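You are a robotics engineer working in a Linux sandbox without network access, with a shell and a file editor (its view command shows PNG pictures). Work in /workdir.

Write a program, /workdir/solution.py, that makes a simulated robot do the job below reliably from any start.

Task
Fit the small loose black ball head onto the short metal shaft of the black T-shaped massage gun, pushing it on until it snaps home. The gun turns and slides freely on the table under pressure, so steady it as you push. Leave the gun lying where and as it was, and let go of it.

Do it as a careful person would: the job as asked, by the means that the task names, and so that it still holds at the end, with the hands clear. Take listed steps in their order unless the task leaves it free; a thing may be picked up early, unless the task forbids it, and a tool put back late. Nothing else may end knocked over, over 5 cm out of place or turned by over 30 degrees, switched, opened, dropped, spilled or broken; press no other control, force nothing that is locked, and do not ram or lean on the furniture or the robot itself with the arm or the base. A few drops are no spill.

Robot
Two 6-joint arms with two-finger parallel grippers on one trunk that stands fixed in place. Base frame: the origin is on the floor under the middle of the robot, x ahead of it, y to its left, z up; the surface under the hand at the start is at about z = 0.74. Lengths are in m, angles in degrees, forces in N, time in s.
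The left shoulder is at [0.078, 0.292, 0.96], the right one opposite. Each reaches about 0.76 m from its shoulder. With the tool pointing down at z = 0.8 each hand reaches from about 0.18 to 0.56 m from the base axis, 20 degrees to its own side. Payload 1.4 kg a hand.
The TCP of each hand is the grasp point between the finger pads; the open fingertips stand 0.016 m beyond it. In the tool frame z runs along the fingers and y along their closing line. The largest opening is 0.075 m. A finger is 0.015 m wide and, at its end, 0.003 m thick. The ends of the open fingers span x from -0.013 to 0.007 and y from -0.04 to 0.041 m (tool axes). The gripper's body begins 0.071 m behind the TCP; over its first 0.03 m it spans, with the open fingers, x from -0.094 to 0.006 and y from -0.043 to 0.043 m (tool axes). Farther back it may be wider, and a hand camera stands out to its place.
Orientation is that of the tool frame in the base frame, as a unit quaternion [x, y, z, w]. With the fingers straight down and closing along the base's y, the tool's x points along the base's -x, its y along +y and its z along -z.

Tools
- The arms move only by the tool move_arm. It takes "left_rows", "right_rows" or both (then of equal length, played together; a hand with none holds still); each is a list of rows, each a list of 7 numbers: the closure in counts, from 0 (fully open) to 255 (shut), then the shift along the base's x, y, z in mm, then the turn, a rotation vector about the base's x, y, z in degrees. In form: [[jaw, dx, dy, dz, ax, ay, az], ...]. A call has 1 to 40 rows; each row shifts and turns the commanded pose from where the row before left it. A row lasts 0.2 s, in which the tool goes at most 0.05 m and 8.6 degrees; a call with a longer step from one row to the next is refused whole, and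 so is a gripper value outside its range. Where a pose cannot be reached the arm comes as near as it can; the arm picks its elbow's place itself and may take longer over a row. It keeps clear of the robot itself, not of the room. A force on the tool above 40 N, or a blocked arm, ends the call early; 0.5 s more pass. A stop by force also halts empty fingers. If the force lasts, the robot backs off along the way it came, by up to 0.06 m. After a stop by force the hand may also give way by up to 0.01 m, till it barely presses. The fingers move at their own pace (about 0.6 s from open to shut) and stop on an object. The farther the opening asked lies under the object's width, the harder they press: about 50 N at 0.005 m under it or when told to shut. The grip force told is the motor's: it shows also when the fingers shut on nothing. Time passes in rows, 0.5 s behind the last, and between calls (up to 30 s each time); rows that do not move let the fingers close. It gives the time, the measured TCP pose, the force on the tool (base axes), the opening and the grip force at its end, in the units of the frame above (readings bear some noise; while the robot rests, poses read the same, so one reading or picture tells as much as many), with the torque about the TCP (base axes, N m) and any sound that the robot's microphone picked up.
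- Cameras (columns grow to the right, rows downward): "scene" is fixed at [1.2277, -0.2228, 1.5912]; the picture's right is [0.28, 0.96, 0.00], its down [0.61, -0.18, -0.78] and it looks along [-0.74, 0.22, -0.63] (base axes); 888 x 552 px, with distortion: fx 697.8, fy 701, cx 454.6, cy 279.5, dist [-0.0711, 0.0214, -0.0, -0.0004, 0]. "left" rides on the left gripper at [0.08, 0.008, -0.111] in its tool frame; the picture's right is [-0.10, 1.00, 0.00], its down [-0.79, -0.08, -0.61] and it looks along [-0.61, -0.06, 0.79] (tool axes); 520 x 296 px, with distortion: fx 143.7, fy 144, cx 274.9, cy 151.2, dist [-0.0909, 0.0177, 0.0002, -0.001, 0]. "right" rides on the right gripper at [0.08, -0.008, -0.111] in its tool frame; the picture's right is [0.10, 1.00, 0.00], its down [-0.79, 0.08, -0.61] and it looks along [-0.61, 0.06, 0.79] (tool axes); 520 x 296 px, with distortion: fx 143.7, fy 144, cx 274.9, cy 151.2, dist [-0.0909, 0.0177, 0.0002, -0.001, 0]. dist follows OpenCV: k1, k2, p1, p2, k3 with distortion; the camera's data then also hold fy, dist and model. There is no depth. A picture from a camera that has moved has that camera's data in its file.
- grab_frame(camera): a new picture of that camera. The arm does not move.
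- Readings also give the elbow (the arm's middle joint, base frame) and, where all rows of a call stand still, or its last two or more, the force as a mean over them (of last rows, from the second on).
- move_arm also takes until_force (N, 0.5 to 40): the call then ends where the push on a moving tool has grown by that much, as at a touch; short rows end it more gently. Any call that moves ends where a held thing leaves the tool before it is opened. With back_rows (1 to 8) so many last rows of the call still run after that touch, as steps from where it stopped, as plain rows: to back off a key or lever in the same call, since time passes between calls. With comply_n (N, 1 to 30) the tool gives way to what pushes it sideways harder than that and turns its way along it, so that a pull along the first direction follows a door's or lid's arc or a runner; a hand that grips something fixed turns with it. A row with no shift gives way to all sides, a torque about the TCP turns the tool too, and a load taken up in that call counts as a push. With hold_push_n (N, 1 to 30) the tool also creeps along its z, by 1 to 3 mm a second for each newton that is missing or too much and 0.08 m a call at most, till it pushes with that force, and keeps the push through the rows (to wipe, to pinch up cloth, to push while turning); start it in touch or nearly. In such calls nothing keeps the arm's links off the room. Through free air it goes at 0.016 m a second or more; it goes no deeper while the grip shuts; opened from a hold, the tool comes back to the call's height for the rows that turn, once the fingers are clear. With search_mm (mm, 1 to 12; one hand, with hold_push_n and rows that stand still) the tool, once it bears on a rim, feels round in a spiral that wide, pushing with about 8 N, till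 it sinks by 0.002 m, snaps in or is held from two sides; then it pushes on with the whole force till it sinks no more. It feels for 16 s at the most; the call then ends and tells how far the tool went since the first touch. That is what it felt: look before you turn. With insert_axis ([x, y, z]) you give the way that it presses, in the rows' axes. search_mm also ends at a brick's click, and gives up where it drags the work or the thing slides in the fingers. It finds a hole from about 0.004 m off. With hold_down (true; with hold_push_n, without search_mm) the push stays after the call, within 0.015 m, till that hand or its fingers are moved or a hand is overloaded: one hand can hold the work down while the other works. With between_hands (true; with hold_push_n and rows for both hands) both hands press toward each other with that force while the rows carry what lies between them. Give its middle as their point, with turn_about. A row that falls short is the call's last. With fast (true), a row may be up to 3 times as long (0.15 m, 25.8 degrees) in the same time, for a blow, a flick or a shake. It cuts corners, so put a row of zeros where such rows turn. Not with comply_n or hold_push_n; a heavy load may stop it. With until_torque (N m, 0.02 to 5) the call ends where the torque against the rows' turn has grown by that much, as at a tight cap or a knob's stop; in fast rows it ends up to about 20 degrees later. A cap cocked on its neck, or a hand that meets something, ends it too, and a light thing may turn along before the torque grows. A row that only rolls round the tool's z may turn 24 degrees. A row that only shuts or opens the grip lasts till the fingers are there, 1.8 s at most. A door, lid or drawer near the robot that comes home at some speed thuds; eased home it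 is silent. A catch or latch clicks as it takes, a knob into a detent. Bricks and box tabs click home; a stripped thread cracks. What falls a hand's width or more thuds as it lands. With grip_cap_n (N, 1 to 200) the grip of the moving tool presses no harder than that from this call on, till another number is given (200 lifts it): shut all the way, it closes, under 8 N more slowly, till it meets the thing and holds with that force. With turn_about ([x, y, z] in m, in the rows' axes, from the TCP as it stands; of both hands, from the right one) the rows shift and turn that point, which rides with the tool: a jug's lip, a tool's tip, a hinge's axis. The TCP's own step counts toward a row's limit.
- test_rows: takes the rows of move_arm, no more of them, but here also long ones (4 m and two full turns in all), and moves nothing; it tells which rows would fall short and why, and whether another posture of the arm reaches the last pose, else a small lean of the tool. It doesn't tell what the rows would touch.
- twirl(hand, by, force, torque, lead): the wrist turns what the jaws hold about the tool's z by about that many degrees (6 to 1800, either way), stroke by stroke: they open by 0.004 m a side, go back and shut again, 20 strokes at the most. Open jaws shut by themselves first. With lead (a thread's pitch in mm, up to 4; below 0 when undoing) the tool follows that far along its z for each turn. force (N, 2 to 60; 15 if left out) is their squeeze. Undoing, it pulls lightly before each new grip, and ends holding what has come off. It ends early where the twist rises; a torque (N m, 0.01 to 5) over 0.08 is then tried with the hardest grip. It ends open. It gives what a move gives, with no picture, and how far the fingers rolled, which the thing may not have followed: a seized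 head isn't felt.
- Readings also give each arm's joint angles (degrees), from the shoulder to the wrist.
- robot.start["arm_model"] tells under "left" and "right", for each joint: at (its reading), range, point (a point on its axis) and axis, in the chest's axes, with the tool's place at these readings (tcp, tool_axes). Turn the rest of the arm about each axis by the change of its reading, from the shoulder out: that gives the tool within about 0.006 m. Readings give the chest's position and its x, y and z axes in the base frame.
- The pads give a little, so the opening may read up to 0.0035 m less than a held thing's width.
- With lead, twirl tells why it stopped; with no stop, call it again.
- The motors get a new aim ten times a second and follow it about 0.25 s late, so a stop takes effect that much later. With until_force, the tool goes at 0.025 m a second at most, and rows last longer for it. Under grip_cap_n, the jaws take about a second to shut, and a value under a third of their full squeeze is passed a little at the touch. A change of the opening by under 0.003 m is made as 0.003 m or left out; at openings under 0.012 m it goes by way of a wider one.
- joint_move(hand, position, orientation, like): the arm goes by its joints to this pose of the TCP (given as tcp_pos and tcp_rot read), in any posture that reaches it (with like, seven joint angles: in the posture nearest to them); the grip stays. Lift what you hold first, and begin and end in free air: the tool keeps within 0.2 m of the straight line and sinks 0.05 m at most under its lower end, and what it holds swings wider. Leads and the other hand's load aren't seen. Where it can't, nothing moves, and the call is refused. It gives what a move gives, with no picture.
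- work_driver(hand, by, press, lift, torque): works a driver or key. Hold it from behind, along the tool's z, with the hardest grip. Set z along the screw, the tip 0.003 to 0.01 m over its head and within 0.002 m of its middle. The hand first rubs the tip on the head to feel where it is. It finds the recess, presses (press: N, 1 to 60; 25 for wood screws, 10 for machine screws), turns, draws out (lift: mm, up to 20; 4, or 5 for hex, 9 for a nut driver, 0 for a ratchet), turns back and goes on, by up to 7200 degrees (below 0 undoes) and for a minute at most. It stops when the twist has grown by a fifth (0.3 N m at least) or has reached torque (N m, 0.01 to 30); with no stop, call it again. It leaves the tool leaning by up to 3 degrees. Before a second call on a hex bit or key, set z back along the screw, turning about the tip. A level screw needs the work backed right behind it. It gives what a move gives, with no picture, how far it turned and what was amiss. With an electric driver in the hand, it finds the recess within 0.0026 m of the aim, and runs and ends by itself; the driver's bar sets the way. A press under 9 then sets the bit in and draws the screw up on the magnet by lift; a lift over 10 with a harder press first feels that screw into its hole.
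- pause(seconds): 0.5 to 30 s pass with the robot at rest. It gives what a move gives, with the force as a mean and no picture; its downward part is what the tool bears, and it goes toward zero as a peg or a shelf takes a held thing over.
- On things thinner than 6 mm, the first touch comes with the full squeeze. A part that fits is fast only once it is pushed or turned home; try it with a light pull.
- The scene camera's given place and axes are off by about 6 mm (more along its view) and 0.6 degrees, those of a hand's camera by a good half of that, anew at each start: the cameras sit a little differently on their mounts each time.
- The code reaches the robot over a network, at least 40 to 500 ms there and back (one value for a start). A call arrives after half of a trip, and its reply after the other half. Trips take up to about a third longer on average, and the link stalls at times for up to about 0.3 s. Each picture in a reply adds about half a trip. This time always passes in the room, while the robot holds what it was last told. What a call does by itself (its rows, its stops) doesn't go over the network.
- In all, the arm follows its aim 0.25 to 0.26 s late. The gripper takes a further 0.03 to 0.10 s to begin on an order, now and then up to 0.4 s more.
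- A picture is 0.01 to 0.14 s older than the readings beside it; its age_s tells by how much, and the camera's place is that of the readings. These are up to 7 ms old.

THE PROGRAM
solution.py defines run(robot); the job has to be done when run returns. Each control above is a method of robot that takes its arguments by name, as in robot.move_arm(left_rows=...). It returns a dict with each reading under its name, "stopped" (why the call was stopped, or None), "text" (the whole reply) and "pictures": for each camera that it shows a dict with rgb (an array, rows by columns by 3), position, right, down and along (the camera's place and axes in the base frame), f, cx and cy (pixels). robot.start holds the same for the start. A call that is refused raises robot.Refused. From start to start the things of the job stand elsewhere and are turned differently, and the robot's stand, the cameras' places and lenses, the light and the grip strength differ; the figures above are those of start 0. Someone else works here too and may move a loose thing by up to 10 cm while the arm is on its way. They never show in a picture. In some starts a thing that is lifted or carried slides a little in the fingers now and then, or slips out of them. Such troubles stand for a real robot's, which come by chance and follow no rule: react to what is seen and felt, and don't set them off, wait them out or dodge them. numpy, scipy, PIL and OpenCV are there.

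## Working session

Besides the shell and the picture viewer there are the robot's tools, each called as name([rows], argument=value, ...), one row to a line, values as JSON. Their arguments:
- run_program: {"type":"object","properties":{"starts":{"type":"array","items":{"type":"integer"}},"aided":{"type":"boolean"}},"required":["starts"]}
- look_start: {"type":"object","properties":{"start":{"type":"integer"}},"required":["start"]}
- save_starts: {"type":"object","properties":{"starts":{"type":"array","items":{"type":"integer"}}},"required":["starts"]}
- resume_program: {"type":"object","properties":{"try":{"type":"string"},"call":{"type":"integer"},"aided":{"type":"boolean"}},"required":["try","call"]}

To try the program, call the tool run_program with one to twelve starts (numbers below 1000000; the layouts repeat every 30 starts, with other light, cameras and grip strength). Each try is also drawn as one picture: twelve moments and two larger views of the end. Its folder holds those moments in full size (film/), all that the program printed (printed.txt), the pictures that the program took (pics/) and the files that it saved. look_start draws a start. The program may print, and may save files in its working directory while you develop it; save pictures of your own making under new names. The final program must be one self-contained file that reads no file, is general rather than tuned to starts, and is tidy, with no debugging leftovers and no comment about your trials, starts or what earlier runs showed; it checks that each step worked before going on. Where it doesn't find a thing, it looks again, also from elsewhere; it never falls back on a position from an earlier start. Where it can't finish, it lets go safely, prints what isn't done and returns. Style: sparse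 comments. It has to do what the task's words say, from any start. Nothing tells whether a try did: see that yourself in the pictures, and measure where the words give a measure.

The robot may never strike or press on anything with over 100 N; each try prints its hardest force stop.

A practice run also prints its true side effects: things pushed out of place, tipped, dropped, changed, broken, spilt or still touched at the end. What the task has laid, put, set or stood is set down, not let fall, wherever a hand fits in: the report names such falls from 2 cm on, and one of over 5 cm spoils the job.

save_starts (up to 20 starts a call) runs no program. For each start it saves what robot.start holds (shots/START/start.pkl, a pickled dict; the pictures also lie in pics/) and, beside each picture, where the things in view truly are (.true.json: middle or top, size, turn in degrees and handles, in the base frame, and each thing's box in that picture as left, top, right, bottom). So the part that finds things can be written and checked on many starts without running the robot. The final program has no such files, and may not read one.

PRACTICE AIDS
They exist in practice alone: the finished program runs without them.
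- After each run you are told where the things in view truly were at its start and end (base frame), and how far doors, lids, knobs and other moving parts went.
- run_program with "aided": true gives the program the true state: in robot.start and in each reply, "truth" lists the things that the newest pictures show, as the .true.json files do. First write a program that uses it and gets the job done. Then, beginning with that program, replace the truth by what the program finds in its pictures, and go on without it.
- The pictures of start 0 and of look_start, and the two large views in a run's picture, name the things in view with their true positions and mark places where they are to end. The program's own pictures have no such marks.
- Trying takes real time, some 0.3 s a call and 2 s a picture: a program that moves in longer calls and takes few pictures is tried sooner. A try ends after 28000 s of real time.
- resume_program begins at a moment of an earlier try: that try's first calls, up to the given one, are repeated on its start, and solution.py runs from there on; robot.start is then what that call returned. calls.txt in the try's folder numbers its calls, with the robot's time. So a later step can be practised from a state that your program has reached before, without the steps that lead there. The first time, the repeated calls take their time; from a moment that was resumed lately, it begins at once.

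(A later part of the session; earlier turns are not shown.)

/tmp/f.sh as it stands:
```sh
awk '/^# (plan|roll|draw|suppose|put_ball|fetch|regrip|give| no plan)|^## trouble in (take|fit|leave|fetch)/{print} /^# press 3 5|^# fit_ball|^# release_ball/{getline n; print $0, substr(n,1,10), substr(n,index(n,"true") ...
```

run_program(starts=[300,301,302,303,304,305,306,307,308,309,310,311], aided=true)

```text
start 300: the program ran to its end; ended at 87 s after 75 calls; force stops 0; side effects: none; picture: runs/079_start300/film.png
truly, at the start (base frame, m): massage gun middle [0.517, 0.164, 0.76], turned 27.0 degrees; ball head middle [0.47, -0.11, 0.755], turned -90.0 degrees; mate cup middle [0.658, -0.267, 0.788], turned -90.0 degrees; inner tier steel tube middle [0.667, 0.502, 0.951], turned -164.0 degrees; panel sleeve middle [0.666, 0.506, 0.951], turned -164.0 degrees; flat side panel middle [0.715, 0.219, 0.74], its own corners [[0.608, 0.277, 0.74], [0.607, 0.165, 0.74], [0.821, 0.161, 0.74], [0.823, 0.273, 0.74]], 100% lying open; flask cup middle [0.658, -0.365, 0.972], turned -70.0 degrees; phone middle [0.747, -0.12, 0.79], turned -130.0 degrees; inner tier side panel middle [0.666, 0.506, 0.85], its own corners [[0.65, 0.56, 0.758], [0.682, 0.452, 0.758], [0.682, 0.452, 0.942], [0.65, 0.56, 0.942]], 5% lying open
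truly, at the end (base frame, m): massage gun middle [0.519, 0.167, 0.76], turned 26.0 degrees; ball head middle [0.564, 0.242, 0.761], turned 15.0 degrees; mate cup middle [0.658, -0.267, 0.788], turned -90.0 degrees; phone middle [0.747, -0.12, 0.79], turned -130.0 degrees; vacuum flask middle [0.658, -0.365, 0.857], turned -70.0 degrees; flat side panel middle [0.715, 0.219, 0.74], its own corners [[0.608, 0.277, 0.74], [0.607, 0.165, 0.74], [0.821, 0.161, 0.74], [0.823, 0.273, 0.74]], 100% lying open; carton lid middle [0.833, -0.188, 0.795], turned to -0.0 degrees (shut 0.0, open 170.0); flask cup middle [0.658, -0.365, 0.972], turned -70.0 degrees; green carton middle [0.833, -0.188, 0.767], turned -129.0 degrees; loose steel tube middle [0.829, 0.004, 0.745], turned -90.0 degrees; loose steel tube middle [0.841, -0.022, 0.745], turned -92.0 degrees; flat side panel middle [0.776, 0.211, 0.741], its own corners [[0.672, 0.273, 0.741], [0.665, 0.162, 0.741], [0.88, 0.149, 0.74], [0.887, 0.26, 0.74]], 100% lying open; loose steel tube middle [0.875, -0.042, 0.745], turned -92.0 degrees; loose steel tube middle [0.87, -0.01, 0.745], turned -92.0 degrees; black case middle [0.795, -0.366, 0.767], turned -130.0 degrees; inner tier side panel middle [0.666, 0.506, 0.85], its own corners [[0.65, 0.56, 0.758], [0.682, 0.452, 0.758], [0.682, 0.452, 0.942], [0.65, 0.56, 0.942]], 5% lying open
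truly, parts that move: carton lid turns from 0 (shut) to 170 (open) degrees: -0 at the start, -0 to -0 on the way, -0 at the end

start 301: the program ran to its end; ended at 111 s after 74 calls; force stops 0; side effects: none; picture: runs/079_start301/film.png
truly, at the start (base frame, m): massage gun middle [0.363, 0.012, 0.76], turned -71.0 degrees; ball head middle [0.37, -0.11, 0.755], turned -90.0 degrees; mate cup middle [0.558, -0.267, 0.788], turned -90.0 degrees; flask cup middle [0.558, -0.365, 0.972], turned -70.0 degrees; vacuum flask middle [0.558, -0.365, 0.857], turned -70.0 degrees; phone middle [0.647, -0.12, 0.79], turned -130.0 degrees; pen middle [0.55, -0.46, 0.745], turned -30.0 degrees; carton lid middle [0.733, -0.188, 0.795], turned to -0.0 degrees (shut 0.0, open 170.0); green carton middle [0.733, -0.188, 0.767], turned -130.0 degrees; black case middle [0.695, -0.366, 0.767], turned -130.0 degrees
truly, at the end (base frame, m): massage gun middle [0.411, 0.034, 0.76], turned -71.0 degrees; ball head middle [0.48, -0.021, 0.761], turned -81.0 degrees; phone middle [0.647, -0.12, 0.79], turned -130.0 degrees; flat side panel middle [0.615, 0.219, 0.74], its own corners [[0.509, 0.277, 0.74], [0.507, 0.165, 0.74], [0.722, 0.161, 0.74], [0.724, 0.273, 0.74]], 100% lying open; mate cup middle [0.558, -0.267, 0.788], turned -90.0 degrees; flat side panel middle [0.676, 0.211, 0.741], its own corners [[0.572, 0.273, 0.741], [0.565, 0.162, 0.741], [0.78, 0.148, 0.74], [0.787, 0.26, 0.74]], 100% lying open; loose steel tube middle [0.729, 0.003, 0.745], turned -90.0 degrees; loose steel tube middle [0.741, -0.022, 0.745], turned -92.0 degrees; carton lid middle [0.733, -0.188, 0.795], turned to -0.0 degrees (shut 0.0, open 170.0);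 green carton middle [0.733, -0.188, 0.767], turned -130.0 degrees; loose steel tube middle [0.77, -0.01, 0.745], turned -92.0 degrees; loose steel tube middle [0.775, -0.042, 0.745], turned -92.0 degrees; vacuum flask middle [0.558, -0.365, 0.857], turned -70.0 degrees; flask cup middle [0.558, -0.365, 0.972], turned -70.0 degrees; inner tier side panel middle [0.566, 0.506, 0.85], its own corners [[0.55, 0.56, 0.758], [0.582, 0.452, 0.758], [0.582, 0.452, 0.942], [0.55, 0.56, 0.942]], 5% lying open; inner tier steel tube middle [0.567, 0.502, 0.951], turned -164.0 degrees
truly, parts that move: carton lid turns from 0 (shut) to 170 (open) degrees: -0 at the start, -0 to -0 on the way, -0 at the end

start 302: the program ran to its end; ended at 155 s after 122 calls; force stops 0; side effects: none; picture: runs/079_start302/film.png
truly, at the start (base frame, m): massage gun middle [0.345, 0.221, 0.76], turned 11.0 degrees; ball head middle [0.37, -0.01, 0.755], turned -90.0 degrees; inner tier steel tube middle [0.567, 0.602, 0.951], turned -164.0 degrees; panel sleeve middle [0.566, 0.606, 0.951], turned -164.0 degrees; flat side panel middle [0.615, 0.319, 0.74], its own corners [[0.509, 0.377, 0.74], [0.507, 0.265, 0.74], [0.722, 0.261, 0.74], [0.724, 0.373, 0.74]], 100% lying open; inner tier side panel middle [0.566, 0.606, 0.85], its own corners [[0.55, 0.66, 0.758], [0.582, 0.552, 0.758], [0.582, 0.552, 0.942], [0.55, 0.66, 0.942]], 5% lying open; mate cup middle [0.558, -0.167, 0.788], turned -90.0 degrees; flat side panel middle [0.676, 0.311, 0.741], its own corners [[0.572, 0.373, 0.741], [0.565, 0.262, 0.741], [0.78, 0.248, 0.74], [0.787, 0.36, 0.74]], 100% lying open; panel sleeve middle [0.566, 0.606, 0.748], turned -164.0 degrees; flask cup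 middle [0.558, -0.265, 0.972], turned -70.0 degrees; vacuum flask middle [0.558, -0.265, 0.857], turned -70.0 degrees; phone middle [0.647, -0.02, 0.79], turned -130.0 degrees; middle tier steel tube middle [0.519, 0.767, 0.951], turned -164.0 degrees; panel sleeve middle [0.518, 0.771, 0.951], turned -164.0 degrees; middle tier side panel middle [0.518, 0.771, 0.85], its own corners [[0.502, 0.825, 0.758], [0.534, 0.717, 0.758], [0.534, 0.717, 0.942], [0.502, 0.825, 0.942]], 6% lying open
truly, at the end (base frame, m): massage gun middle [0.341, 0.224, 0.76], turned 11.0 degrees; ball head middle [0.405, 0.284, 0.761], turned -51.0 degrees; flat side panel middle [0.615, 0.319, 0.74], its own corners [[0.509, 0.377, 0.74], [0.507, 0.265, 0.74], [0.722, 0.261, 0.74], [0.724, 0.373, 0.74]], 100% lying open; flat side panel middle [0.676, 0.311, 0.741], its own corners [[0.572, 0.373, 0.741], [0.565, 0.262, 0.741], [0.78, 0.248, 0.74], [0.787, 0.36, 0.74]], 100% lying open; inner tier steel tube middle [0.567, 0.602, 0.951], turned -164.0 degrees; panel sleeve middle [0.566, 0.606, 0.951], turned -164.0 degrees; inner tier side panel middle [0.566, 0.606, 0.85], its own corners [[0.55, 0.66, 0.758], [0.582, 0.552, 0.758], [0.582, 0.552, 0.942], [0.55, 0.66, 0.942]], 5% lying open; phone middle [0.647, -0.02, 0.79], turned -130.0 degrees; panel sleeve middle [0.566, 0.606, 0.748], turned -164.0 degrees; mate cup middle [0.558, -0.167, 0.788], turned -90.0 degrees
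truly, parts that move: carton lid turns from 0 (shut) to 170 (open) degrees: -0 at the start, -0 to -0 on the way, -0 at the end

start 303: the program ran to its end; ended at 133 s after 123 calls; force stops 0; side effects: none; picture: runs/079_start303/film.png
truly, at the start (base frame, m): massage gun middle [0.487, 0.027, 0.76], turned -95.0 degrees; ball head middle [0.42, -0.11, 0.755], turned -90.0 degrees; flask cup middle [0.608, -0.365, 0.972], turned -70.0 degrees; mate cup middle [0.608, -0.267, 0.788], turned -90.0 degrees; vacuum flask middle [0.608, -0.365, 0.857], turned -70.0 degrees; phone middle [0.697, -0.12, 0.79], turned -130.0 degrees
truly, at the end (base frame, m): massage gun middle [0.485, 0.025, 0.76], turned -96.0 degrees; ball head middle [0.524, -0.054, 0.761], turned 43.0 degrees; mate cup middle [0.608, -0.267, 0.788], turned -90.0 degrees; flat side panel middle [0.665, 0.219, 0.74], its own corners [[0.559, 0.277, 0.74], [0.557, 0.165, 0.74], [0.772, 0.161, 0.74], [0.774, 0.273, 0.74]], 100% lying open; phone middle [0.697, -0.12, 0.79], turned -130.0 degrees; flat side panel middle [0.726, 0.211, 0.741], its own corners [[0.622, 0.273, 0.741], [0.615, 0.162, 0.741], [0.83, 0.148, 0.74], [0.837, 0.26, 0.74]], 100% lying open; vacuum flask middle [0.608, -0.365, 0.857], turned -70.0 degrees; loose steel tube middle [0.779, 0.003, 0.745], turned -90.0 degrees; loose steel tube middle [0.791, -0.022, 0.745], turned -92.0 degrees; flask cup middle [0.608, -0.365, 0.972], turned -70.0 degrees; loose steel tube middle [0.82, -0.01, 0.745], turned -92.0 degrees; loose steel tube middle [0.825, -0.042, 0.745], turned -92.0 degrees; carton lid middle [0.783, -0.188, 0.795], turned to -0.0 degrees (shut 0.0, open 170.0); pen middle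 [0.6, -0.46, 0.745], turned -30.0 degrees; green carton middle [0.783, -0.188, 0.767], turned -130.0 degrees; black case middle [0.745, -0.366, 0.767], turned -130.0 degrees
truly, parts that move: carton lid turns from 0 (shut) to 170 (open) degrees: -0 at the start, -0 to -0 on the way, -0 at the end

start 304: the program ran to its end; ended at 120 s after 85 calls; force stops 0; side effects: none; picture: runs/079_start304/film.png
truly, at the start (base frame, m): massage gun middle [0.385, 0.173, 0.76], turned -149.0 degrees; ball head middle [0.37, -0.06, 0.755], turned -90.0 degrees; flat side panel middle [0.615, 0.269, 0.74], its own corners [[0.508, 0.327, 0.74], [0.507, 0.215, 0.74], [0.721, 0.211, 0.74], [0.723, 0.323, 0.74]], 100% lying open; inner tier steel tube middle [0.567, 0.552, 0.951], turned -164.0 degrees; panel sleeve middle [0.566, 0.556, 0.951], turned -164.0 degrees; inner tier side panel middle [0.566, 0.556, 0.85], its own corners [[0.55, 0.61, 0.758], [0.582, 0.502, 0.758], [0.582, 0.502, 0.942], [0.55, 0.61, 0.942]], 5% lying open; flat side panel middle [0.676, 0.261, 0.741], its own corners [[0.572, 0.323, 0.741], [0.565, 0.212, 0.741], [0.78, 0.199, 0.74], [0.787, 0.31, 0.74]], 100% lying open; mate cup middle [0.558, -0.217, 0.788], turned -90.0 degrees; flask cup middle [0.558, -0.315, 0.972], turned -70.0 degrees; panel sleeve middle [0.566, 0.556, 0.748], turned -164.0 degrees; vacuum flask middle [0.558, -0.315, 0.857], turned -70.0 degrees; phone middle [0.647, -0.07, 0.79], turned -130.0 degrees
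truly, at the end (base frame, m): massage gun middle [0.385, 0.172, 0.76], turned -148.0 degrees; ball head middle [0.347, 0.093, 0.761], turned -41.0 degrees; flat side panel middle [0.615, 0.269, 0.74], its own corners [[0.508, 0.327, 0.74], [0.507, 0.215, 0.74], [0.721, 0.211, 0.74], [0.723, 0.323, 0.74]], 100% lying open; flat side panel middle [0.676, 0.261, 0.741], its own corners [[0.572, 0.323, 0.741], [0.565, 0.212, 0.741], [0.78, 0.199, 0.74], [0.787, 0.31, 0.74]], 100% lying open; mate cup middle [0.558, -0.217, 0.788], turned -90.0 degrees; phone middle [0.647, -0.07, 0.79], turned -130.0 degrees; inner tier side panel middle [0.566, 0.556, 0.85], its own corners [[0.55, 0.61, 0.758], [0.582, 0.502, 0.758], [0.582, 0.502, 0.942], [0.55, 0.61, 0.942]], 5% lying open; loose steel tube middle [0.729, 0.054, 0.745], turned -90.0 degrees; inner tier steel tube middle [0.567, 0.552, 0.748], turned -164.0 degrees; panel sleeve middle [0.566, 0.556, 0.748], turned -164.0 degrees; vacuum flask middle [0.558, -0.315, 0.857], turned -70.0 degrees; flask cup middle [0.558, -0.315, 0.972], turned -70.0 degrees; loose steel tube middle [0.741, 0.028, 0.745], turned -92.0 degrees; loose steel tube middle [0.77, 0.04, 0.745], turned -92.0 degrees
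truly, parts that move: carton lid turns from 0 (shut) to 170 (open) degrees: -0 at the start, -0 to -0 on the way, -0 at the end

start 305: the program ran to its end; ended at 94 s after 68 calls; force stops 0; side effects: none; picture: runs/079_start305/film.png
truly, at the start (base frame, m): massage gun middle [0.403, 0.117, 0.76], turned 59.0 degrees; ball head middle [0.42, -0.11, 0.755], turned -90.0 degrees; flask cup middle [0.608, -0.365, 0.972], turned -70.0 degrees; mate cup middle [0.608, -0.267, 0.788], turned -90.0 degrees; vacuum flask middle [0.608, -0.365, 0.857], turned -70.0 degrees; phone middle [0.697, -0.12, 0.79], turned -130.0 degrees
truly, at the end (base frame, m): massage gun middle [0.402, 0.117, 0.76], turned 59.0 degrees; ball head middle [0.4, 0.205, 0.761], turned -97.0 degrees; flat side panel middle [0.665, 0.219, 0.74], its own corners [[0.559, 0.277, 0.74], [0.557, 0.165, 0.74], [0.772, 0.161, 0.74], [0.774, 0.273, 0.74]], 100% lying open; inner tier side panel middle [0.616, 0.506, 0.85], its own corners [[0.6, 0.56, 0.758], [0.632, 0.452, 0.758], [0.632, 0.452, 0.942], [0.6, 0.56, 0.942]], 5% lying open; inner tier steel tube middle [0.617, 0.502, 0.748], turned -164.0 degrees; panel sleeve middle [0.616, 0.506, 0.748], turned -164.0 degrees; panel sleeve middle [0.616, 0.506, 0.951], turned -164.0 degrees; flat side panel middle [0.726, 0.211, 0.741], its own corners [[0.622, 0.273, 0.741], [0.615, 0.162, 0.741], [0.83, 0.148, 0.74], [0.837, 0.26, 0.74]], 100% lying open; phone middle [0.697, -0.12, 0.79], turned -130.0 degrees; middle tier side panel middle [0.568, 0.671, 0.85], its own corners [[0.552, 0.725, 0.758], [0.584, 0.617, 0.758], [0.584, 0.617, 0.942], [0.552, 0.725, 0.942]], 6% lying open; panel sleeve middle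 [0.568, 0.671, 0.748], turned -164.0 degrees; mate cup middle [0.608, -0.267, 0.788], turned -90.0 degrees
truly, parts that move: carton lid turns from 0 (shut) to 170 (open) degrees: -0 at the start, -0 to -0 on the way, -0 at the end

start 306: the program ran to its end; ended at 94 s after 81 calls; force stops 0; side effects: none; picture: runs/079_start306/film.png
truly, at the start (base frame, m): massage gun middle [0.405, 0.123, 0.76], turned -107.0 degrees; ball head middle [0.47, -0.06, 0.755], turned -90.0 degrees; mate cup middle [0.658, -0.217, 0.788], turned -90.0 degrees; flask cup middle [0.658, -0.315, 0.972], turned -70.0 degrees; vacuum flask middle [0.658, -0.315, 0.857], turned -70.0 degrees
truly, at the end (base frame, m): massage gun middle [0.403, 0.123, 0.76], turned -107.0 degrees; ball head middle [0.427, 0.038, 0.761], turned -83.0 degrees; mate cup middle [0.658, -0.217, 0.788], turned -90.0 degrees; phone middle [0.747, -0.07, 0.79], turned -130.0 degrees; vacuum flask middle [0.658, -0.315, 0.857], turned -70.0 degrees; flat side panel middle [0.715, 0.269, 0.74], its own corners [[0.608, 0.327, 0.74], [0.607, 0.215, 0.74], [0.821, 0.211, 0.74], [0.823, 0.323, 0.74]], 100% lying open; flask cup middle [0.658, -0.315, 0.972], turned -70.0 degrees; carton lid middle [0.833, -0.138, 0.795], turned to -0.0 degrees (shut 0.0, open 170.0); loose steel tube middle [0.829, 0.054, 0.745], turned -90.0 degrees; green carton middle [0.833, -0.138, 0.767], turned -129.0 degrees; loose steel tube middle [0.841, 0.028, 0.745], turned -92.0 degrees; flat side panel middle [0.776, 0.261, 0.741], its own corners [[0.672, 0.323, 0.741], [0.665, 0.212, 0.741], [0.88, 0.199, 0.74], [0.887, 0.31, 0.74]], 100% lying open; pen middle [0.65, -0.41, 0.745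], turned -30.0 degrees; loose steel tube middle [0.875, 0.008, 0.745], turned -92.0 degrees; loose steel tube middle [0.87, 0.04, 0.745], turned -92.0 degrees; black case middle [0.795, -0.316, 0.767], turned -130.0 degrees
truly, parts that move: carton lid turns from 0 (shut) to 170 (open) degrees: -0 at the start, -0 to -0 on the way, -0 at the end

start 307: the program ran to its end; ended at 101 s after 77 calls; force stops 0; side effects: none; picture: runs/079_start307/film.png
truly, at the start (base frame, m): massage gun middle [0.358, 0.146, 0.76], turned 167.0 degrees; ball head middle [0.42, -0.06, 0.755], turned -90.0 degrees; mate cup middle [0.608, -0.217, 0.788], turned -90.0 degrees; flask cup middle [0.608, -0.315, 0.972], turned -70.0 degrees; vacuum flask middle [0.608, -0.315, 0.857], turned -70.0 degrees; phone middle [0.697, -0.07, 0.79], turned -130.0 degrees; flat side panel middle [0.665, 0.269, 0.74], its own corners [[0.559, 0.327, 0.74], [0.557, 0.215, 0.74], [0.772, 0.211, 0.74], [0.774, 0.323, 0.74]], 100% lying open; panel sleeve middle [0.616, 0.556, 0.951], turned -164.0 degrees; inner tier side panel middle [0.616, 0.556, 0.85], its own corners [[0.6, 0.61, 0.758], [0.632, 0.502, 0.758], [0.632, 0.502, 0.942], [0.6, 0.61, 0.942]], 5% lying open
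truly, at the end (base frame, m): massage gun middle [0.357, 0.147, 0.76], turned 167.0 degrees; ball head middle [0.274, 0.118, 0.761], turned -67.0 degrees; mate cup middle [0.608, -0.217, 0.788], turned -90.0 degrees; flat side panel middle [0.665, 0.269, 0.74], its own corners [[0.559, 0.327, 0.74], [0.557, 0.215, 0.74], [0.772, 0.211, 0.74], [0.774, 0.323, 0.74]], 100% lying open; phone middle [0.697, -0.07, 0.79], turned -130.0 degrees; flat side panel middle [0.726, 0.261, 0.741], its own corners [[0.622, 0.323, 0.741], [0.615, 0.212, 0.741], [0.83, 0.198, 0.74], [0.837, 0.31, 0.74]], 100% lying open; panel sleeve middle [0.616, 0.556, 0.951], turned -164.0 degrees; inner tier side panel middle [0.616, 0.556, 0.85], its own corners [[0.6, 0.61, 0.758], [0.632, 0.502, 0.758], [0.632, 0.502, 0.942], [0.6, 0.61, 0.942]], 5% lying open
truly, parts that move: carton lid turns from 0 (shut) to 170 (open) degrees: -0 at the start, -0 to -0 on the way, -0 at the end

start 308: the program ran to its end; ended at 1038 s after 831 calls; force stops 0; side effects: none; picture: runs/079_start308/film.png
truly, at the start (base frame, m): massage gun middle [0.57, 0.1, 0.76], turned -109.0 degrees; ball head middle [0.42, -0.06, 0.755], turned -90.0 degrees; mate cup middle [0.608, -0.217, 0.788], turned -90.0 degrees; flask cup middle [0.608, -0.315, 0.972], turned -70.0 degrees; vacuum flask middle [0.608, -0.315, 0.857], turned -70.0 degrees; phone middle [0.697, -0.07, 0.79], turned -130.0 degrees; pen middle [0.6, -0.41, 0.745], turned -30.0 degrees
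truly, at the end (base frame, m): massage gun middle [0.574, 0.105, 0.76], turned -108.0 degrees; ball head middle [0.595, 0.02, 0.761], turned -61.0 degrees; flat side panel middle [0.665, 0.269, 0.74], its own corners [[0.558, 0.327, 0.74], [0.557, 0.215, 0.74], [0.771, 0.211, 0.74], [0.773, 0.323, 0.74]], 100% lying open; flat side panel middle [0.726, 0.261, 0.741], its own corners [[0.622, 0.323, 0.741], [0.615, 0.212, 0.741], [0.83, 0.199, 0.74], [0.837, 0.31, 0.74]], 100% lying open; phone middle [0.697, -0.07, 0.79], turned -130.0 degrees; loose steel tube middle [0.779, 0.054, 0.745], turned -90.0 degrees; loose steel tube middle [0.791, 0.028, 0.745], turned -92.0 degrees; loose steel tube middle [0.82, 0.04, 0.745], turned -92.0 degrees; loose steel tube middle [0.825, 0.008, 0.745], turned -92.0 degrees; mate cup middle [0.608, -0.217, 0.788], turned -90.0 degrees; carton lid middle [0.783, -0.138, 0.795], turned to -0.0 degrees (shut 0.0, open 170.0); green carton middle [0.783, -0.138, 0.767], turned -129.0 degrees; inner tier steel tube middle [0.617, 0.552, 0.951], turned -164.0 degrees; inner tier side panel middle [0.616, 0.556, 0.85], its own corners [[0.6, 0.61, 0.758], [0.632, 0.502, 0.758], [0.632, 0.502, 0.942], [0.6, 0.61, 0.942]], 5% lying open; panel sleeve middle [0.616, 0.556, 0.951], turned -164.0 degrees; vacuum flask middle [0.608, -0.315, 0.857], turned -70.0 degrees
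truly, parts that move: carton lid turns from 0 (shut) to 170 (open) degrees: -0 at the start, -0 to -0 on the way, -0 at the end

start 309: the program ran to its end; ended at 182 s after 141 calls; force stops 0; side effects: none; picture: runs/079_start309/film.png
truly, at the start (base frame, m): massage gun middle [0.475, 0.121, 0.76], turned -110.0 degrees; ball head middle [0.42, -0.06, 0.755], turned -90.0 degrees; mate cup middle [0.608, -0.217, 0.788], turned -90.0 degrees; flask cup middle [0.608, -0.315, 0.972], turned -70.0 degrees; vacuum flask middle [0.608, -0.315, 0.857], turned -70.0 degrees; flat side panel middle [0.665, 0.269, 0.74], its own corners [[0.558, 0.327, 0.74], [0.557, 0.215, 0.74], [0.771, 0.211, 0.74], [0.773, 0.323, 0.74]], 100% lying open; phone middle [0.697, -0.07, 0.79], turned -130.0 degrees; inner tier steel tube middle [0.617, 0.552, 0.951], turned -164.0 degrees; panel sleeve middle [0.616, 0.556, 0.951], turned -164.0 degrees; inner tier side panel middle [0.616, 0.556, 0.85], its own corners [[0.6, 0.61, 0.758], [0.632, 0.502, 0.758], [0.632, 0.502, 0.942], [0.6, 0.61, 0.942]], 5% lying open; flat side panel middle [0.726, 0.261, 0.741], its own corners [[0.622, 0.323, 0.741], [0.615, 0.212, 0.741], [0.83, 0.199, 0.74], [0.837, 0.31, 0.74]], 100% lying open
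truly, at the end (base frame, m): massage gun middle [0.477, 0.123, 0.76], turned -110.0 degrees; ball head middle [0.496, 0.037, 0.761], turned -99.0 degrees; flat side panel middle [0.665, 0.269, 0.74], its own corners [[0.558, 0.327, 0.74], [0.557, 0.215, 0.74], [0.771, 0.211, 0.74], [0.773, 0.323, 0.74]], 100% lying open; phone middle [0.697, -0.07, 0.79], turned -130.0 degrees; mate cup middle [0.608, -0.217, 0.788], turned -90.0 degrees; flat side panel middle [0.726, 0.261, 0.741], its own corners [[0.622, 0.323, 0.741], [0.615, 0.212, 0.741], [0.83, 0.199, 0.74], [0.837, 0.31, 0.74]], 100% lying open; carton lid middle [0.783, -0.138, 0.795], turned to -0.0 degrees (shut 0.0, open 170.0); vacuum flask middle [0.608, -0.315, 0.857], turned -70.0 degrees; green carton middle [0.783, -0.138, 0.767], turned -129.0 degrees; loose steel tube middle [0.779, 0.054, 0.745], turned -90.0 degrees; loose steel tube middle [0.791, 0.028, 0.745], turned -92.0 degrees; flask cup middle [0.608, -0.315, 0.972], turned -70.0 degrees; loose steel tube middle [0.825, 0.008, 0.745], turned -92.0 degrees; loose steel tube middle [0.82, 0.04, 0.745], turned -92.0 degrees; inner tier side panel middle [0.616, 0.556, 0.85], its own corners [[0.6, 0.61, 0.758], [0.632, 0.502, 0.758], [0.632, 0.502, 0.942], [0.6, 0.61, 0.942]], 5% lying open; black case middle [0.745, -0.316, 0.767], turned -130.0 degrees
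truly, parts that move: carton lid turns from 0 (shut) to 170 (open) degrees: -0 at the start, -0 to -0 on the way, -0 at the end

start 310: the program ran to its end; ended at 120 s after 85 calls; force stops 0; side effects: none; picture: runs/079_start310/film.png
truly, at the start (base frame, m): massage gun middle [0.412, 0.183, 0.76], turned 13.0 degrees; ball head middle [0.37, -0.06, 0.755], turned -90.0 degrees; mate cup middle [0.558, -0.217, 0.788], turned -90.0 degrees; flat side panel middle [0.615, 0.269, 0.74], its own corners [[0.509, 0.327, 0.74], [0.507, 0.215, 0.74], [0.722, 0.211, 0.74], [0.724, 0.323, 0.74]], 100% lying open; inner tier steel tube middle [0.567, 0.552, 0.951], turned -164.0 degrees; panel sleeve middle [0.566, 0.556, 0.951], turned -164.0 degrees; phone middle [0.647, -0.07, 0.79], turned -130.0 degrees; flask cup middle [0.558, -0.315, 0.972], turned -70.0 degrees; inner tier side panel middle [0.566, 0.556, 0.85], its own corners [[0.55, 0.61, 0.758], [0.582, 0.502, 0.758], [0.582, 0.502, 0.942], [0.55, 0.61, 0.942]], 5% lying open; vacuum flask middle [0.558, -0.315, 0.857], turned -70.0 degrees; flat side panel middle [0.676, 0.261, 0.741], its own corners [[0.572, 0.323, 0.741], [0.565, 0.212, 0.741], [0.78, 0.198, 0.74], [0.787, 0.31, 0.74]], 100% lying open; panel sleeve middle [0.566, 0.556, 0.748], turned -164.0 degrees
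truly, at the end (base frame, m): massage gun middle [0.412, 0.184, 0.76], turned 13.0 degrees; ball head middle [0.474, 0.247, 0.761], turned -119.0 degrees; flat side panel middle [0.615, 0.269, 0.74], its own corners [[0.509, 0.327, 0.74], [0.507, 0.215, 0.74], [0.722, 0.211, 0.74], [0.724, 0.323, 0.74]], 100% lying open; inner tier side panel middle [0.566, 0.556, 0.85], its own corners [[0.55, 0.61, 0.758], [0.582, 0.502, 0.758], [0.582, 0.502, 0.942], [0.55, 0.61, 0.942]], 5% lying open; panel sleeve middle [0.566, 0.556, 0.951], turned -164.0 degrees; panel sleeve middle [0.566, 0.556, 0.748], turned -164.0 degrees; flat side panel middle [0.676, 0.261, 0.741], its own corners [[0.572, 0.323, 0.741], [0.565, 0.212, 0.741], [0.78, 0.198, 0.74], [0.787, 0.31, 0.74]], 100% lying open; phone middle [0.647, -0.07, 0.79], turned -130.0 degrees; loose steel tube middle [0.729, 0.053, 0.745], turned -90.0 degrees; middle tier side panel middle [0.518, 0.721, 0.85], its own corners [[0.502, 0.775, 0.758], [0.534, 0.667, 0.758], [0.534, 0.667, 0.942], [0.502, 0.775, 0.942]], 6% lying open; panel sleeve middle [0.518, 0.721, 0.748], turned -164.0 degrees; loose steel tube middle [0.741, 0.028, 0.745], turned -92.0 degrees; mate cup middle [0.558, -0.217, 0.788], turned -90.0 degrees; loose steel tube middle [0.77, 0.04, 0.745], turned -92.0 degrees; rack shelf middle [0.786, 0.526, 0.85], turned -164.0 degrees; loose steel tube middle [0.775, 0.008, 0.745], turned -92.0 degrees
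truly, parts that move: carton lid turns from 0 (shut) to 170 (open) degrees: -0 at the start, -0 to -0 on the way, -0 at the end

start 311: the program ran to its end; ended at 74 s after 62 calls; force stops 0; side effects: none; picture: runs/079_start311/film.png
truly, at the start (base frame, m): massage gun middle [0.468, 0.181, 0.76], turned 66.0 degrees; ball head middle [0.42, -0.06, 0.755], turned -90.0 degrees; flat side panel middle [0.665, 0.269, 0.74], its own corners [[0.559, 0.327, 0.74], [0.557, 0.215, 0.74], [0.772, 0.211, 0.74], [0.774, 0.323, 0.74]], 100% lying open; mate cup middle [0.608, -0.217, 0.788], turned -90.0 degrees; panel sleeve middle [0.616, 0.556, 0.951], turned -164.0 degrees; flask cup middle [0.608, -0.315, 0.972], turned -70.0 degrees
truly, at the end (base frame, m): massage gun middle [0.468, 0.181, 0.76], turned 66.0 degrees; ball head middle [0.456, 0.268, 0.761], turned -72.0 degrees; flat side panel middle [0.665, 0.269, 0.74], its own corners [[0.559, 0.327, 0.74], [0.557, 0.215, 0.74], [0.772, 0.211, 0.74], [0.774, 0.323, 0.74]], 100% lying open; inner tier side panel middle [0.616, 0.556, 0.85], its own corners [[0.6, 0.61, 0.758], [0.632, 0.502, 0.758], [0.632, 0.502, 0.942], [0.6, 0.61, 0.942]], 5% lying open; panel sleeve middle [0.616, 0.556, 0.748], turned -164.0 degrees; panel sleeve middle [0.616, 0.556, 0.951], turned -164.0 degrees; flat side panel middle [0.726, 0.261, 0.741], its own corners [[0.622, 0.323, 0.741], [0.615, 0.212, 0.741], [0.83, 0.198, 0.74], [0.837, 0.31, 0.74]], 100% lying open; phone middle [0.697, -0.07, 0.79], turned -130.0 degrees; middle tier side panel middle [0.568, 0.721, 0.85], its own corners [[0.552, 0.775, 0.758], [0.584, 0.667, 0.758], [0.584, 0.667, 0.942], [0.552, 0.775, 0.942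]], 6% lying open; mate cup middle [0.608, -0.217, 0.788], turned -90.0 degrees; rack shelf middle [0.836, 0.526, 0.85], turned -164.0 degrees; loose steel tube middle [0.779, 0.053, 0.745], turned -90.0 degrees; loose steel tube middle [0.791, 0.028, 0.745], turned -92.0 degrees
truly, parts that move: carton lid turns from 0 (shut) to 170 (open) degrees: -0 at the start, -0 to -0 on the way, -0 at the end
```

```bash
cd /workdir; for r in 302 303 309 308; do echo == $r; bash /tmp/f.sh 079_start$r; done
```

```text
== 302
# fetch_ball
# plan 2.29 carrier left hold [-61.7 -73.7] 260/40/-12 pick 140/10/0  1.1s
# plan 2.29 carrier left hold [-61.7 -74.1] 259/45/-11 pick 140/11/-0  0.1s
# fit_ball    39  62. true[45.3 -1.3 50. ] t1 
# press 3 5    71  97. true[28.3 -0.   1. ] t3 
# regrip_ball
  106 136.6  !!', {'heard': 'snap'})
# release_ball   108 141. true[28.1 -1.   0. ] t2 
== 303
# fetch_ball
# plan 3.21 carrier right hold [-60.8 -70.5] 269/5/-8 pick 320/-30/0 slide[-32   7 -80] 2.3s
# plan 3.11 carrier right hold [-60.8 -73.8] 265/40/-6 pick 319/-27/-1 slide[-61  13   0] 0.5s
# fit_ball    49  69. true[57.9 -1.9 84. ] t2 
# press 3 5    77  95. true[27.5 -0.1  1. ] t1 
# regrip_ball
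  104 115.9  !!', {'heard': 'snap'})
# release_ball   106 119. true[ 28.5   0.    0. ] t1 
== 309
# fetch_ball
# plan 1.45 carrier right hold [-95.5  -0. ] 180/25/0 pick 110/-30/0  0.6s
# plan 1.56 carrier right hold [-95.5  -0. ] 180/25/0 pick 111/-28/1  0.1s
# fit_ball    43  66. true[67.9 -0.2 48. ] t4 
# press 3 5    83 112. true[27.4 -0.1  1. ] t2 
# regrip_ball
  128 165.2  !!', {'heard': 'snap'})
# release_ball   130 170. true[ 28.3   0.3   0. ] t1 
== 308
# fetch_ball
# plan 3.30 carrier right hold [-60.8 -73.8] 265/40/-6 pick 100/-30/0 slide[-150  -50    0] 1.0s
# plan 3.26 carrier right hold [-60.8 -73.8] 265/40/-6 pick 101/-27/1 slide[-148  -50   20] 0.3s
# fit_ball    47  71. true[ 60.6 -13.9  40. ] t8 
# press 3 5    70  96. true[28.6 -1.6  3. ] t7 
# regrip_ball
## trouble in fit_ball the ball fell off the shaft
# fetch_ball
# roll [-4.   1.1 -7.9] believed tilt 2 true 22
# plan 3.56 carrier right hold [-60.8 -73.8] 265/40/-6 pick 300/-8/-0 slide[-147  -47  -80] 1.1s
# plan 3.50 carrier right hold [-60.8 -73.8] 265/40/-6 pick 300/-8/-0 slide[-147  -46  -80] 0.4s
# fit_ball   147 203. true[ 49.2  23.1  39. ] t26 
# press 3 5   177 237. true[27.8  2.8 -5. ] t22 
# press 3 5   210 274. true[27.1  7.7 -3. ] t22 
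# press 3 5   245 313. true[27.2 -0.4 -6. ] t21 
## trouble in fit_ball the ball does not go onto the shaft
# plan 3.60 carrier right hold [-60.8 -73.8] 265/40/-6 pick 300/-8/-0 slide[-149  -49  -80] 0.4s
# plan 3.74 carrier right hold [-60.8 -73.8] 265/40/-6 pick 140/-2/-0 slide[-149  -49    0] 0.8s
# fit_ball   280 358. true[ 48.6  19.3  40. ] t25 
# press 3 5   304 384. true[27.2  5.3 -7. ] t22 
# press 3 5   327 410. true[28.   6.4 -4. ] t20 
# press 3 5   350 435. true[27.7  1.3 -5. ] t21 
## trouble in fit_ball the ball does not go onto the shaft
# suppose_toppled
# plan 8.27 carrier right hold [-61.7 -72.9] 262/30/-14 pick 300/-7/28  0.6s
# plan 4.04 carrier right hold [-60.8 -73.8] 265/40/-6 pick 210/13/2 slide[-149  -45  -80] 0.9s
# put_ball_back
# release_ball   375 470. true[ 103.2 -102.5   -6. ] t22 
# fetch_ball
# roll [ 0.3 -0.6  1.1] believed tilt 29 true 22
# plan 4.05 carrier right hold [-60.8 -73.8] 265/40/-6 pick 209/14/2 slide[-149  -45  -80] 1.1s
# plan 3.58 carrier right hold [-60.8 -73.8] 265/40/-6 pick 210/-14/0 slide[-149  -45  -80] 0.3s
# plan 4.05 carrier right hold [-60.8 -73.8] 265/40/-6 pick 209/14/2 slide[-149  -45  -80] 1.0s
# fit_ball   423 540. true[ 48.4  21.   46. ] t53 
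# press 3 5   455 576. true[27.8  0.3 -8. ] t51 
# press 3 5   486 611. true[28.2  5.4 -8. ] t52 
# press 3 5   520 651. true[27.1  0.6 -8. ] t51 
## trouble in fit_ball the ball does not go onto the shaft
# suppose_toppled
# plan 3.37 carrier right hold [-60.8 -73.4] 265/35/-7 pick 214/-4/-21 slide[-150  -48  -80] 0.4s
# fit_ball   555 696. true[ 45.9  24.7  43. ] t45 
# press 3 5   586 729. true[27.6 10.4 -6. ] t45 
# press 3 5   603 747. true[28.9 15.6 -6. ] t45 
# press 3 5   634 782. true[31.6  9.9 -6. ] t44 
## trouble in fit_ball the ball does not go onto the shaft
# suppose_toppled
#  no plan
# plan 12.43 carrier right hold [-60.  -92.2] 270/45/0 pick 219/3/2 slide[-149  -46  -80] 1.6s
# put_ball_back
# release_ball   656 815. true[103.8 -98.   -6. ] t22 
# fetch_ball
# roll [ 2.8 -0.1  1. ] believed tilt 27 true 22
# plan 13.12 carrier right hold [-60.  -92.2] 270/45/0 pick 210/3/-2 slide[-149  -46  -80] 1.7s
# plan 13.49 carrier right hold [-60.  -92.2] 270/45/0 pick 219/3/2 slide[-149  -46  -80] 1.5s
# plan 11.23 carrier right hold [-60.  -92.2] 270/45/0 pick 220/30/0 slide[-149  -46  -80] 0.6s
# plan 3.84 carrier right hold [-60.8 -73.8] 265/40/-6 pick 299/12/-2 slide[-149  -46  -80] 1.0s
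# put_ball_back
# release_ball   699 874. true[100.3 -97.1  -6. ] t22 
# fetch_ball
# roll [ 4.1 -0.4 -0.3] believed tilt 27 true 22
# plan 3.81 carrier right hold [-60.8 -73.8] 265/40/-6 pick 290/12/2 slide[-149  -46  -80] 0.9s
# plan 3.56 carrier right hold [-60.8 -73.8] 265/40/-6 pick 30/-14/-0 slide[-149  -46  -80] 0.4s
# plan 3.81 carrier right hold [-60.8 -73.8] 265/40/-6 pick 130/-3/2 slide[-149  -46    0] 0.7s
# fit_ball   747 942. true[ 49.8  26.2  44. ] t6 
# press 3 5   771 968. true[ 27.8   0.3   1. ] t6 
# regrip_ball
  809 1011.7 !!', {'heard': 'snap'})
# release_ball   811 1015 true[ 29.1   0.9   0. ] t1 
```

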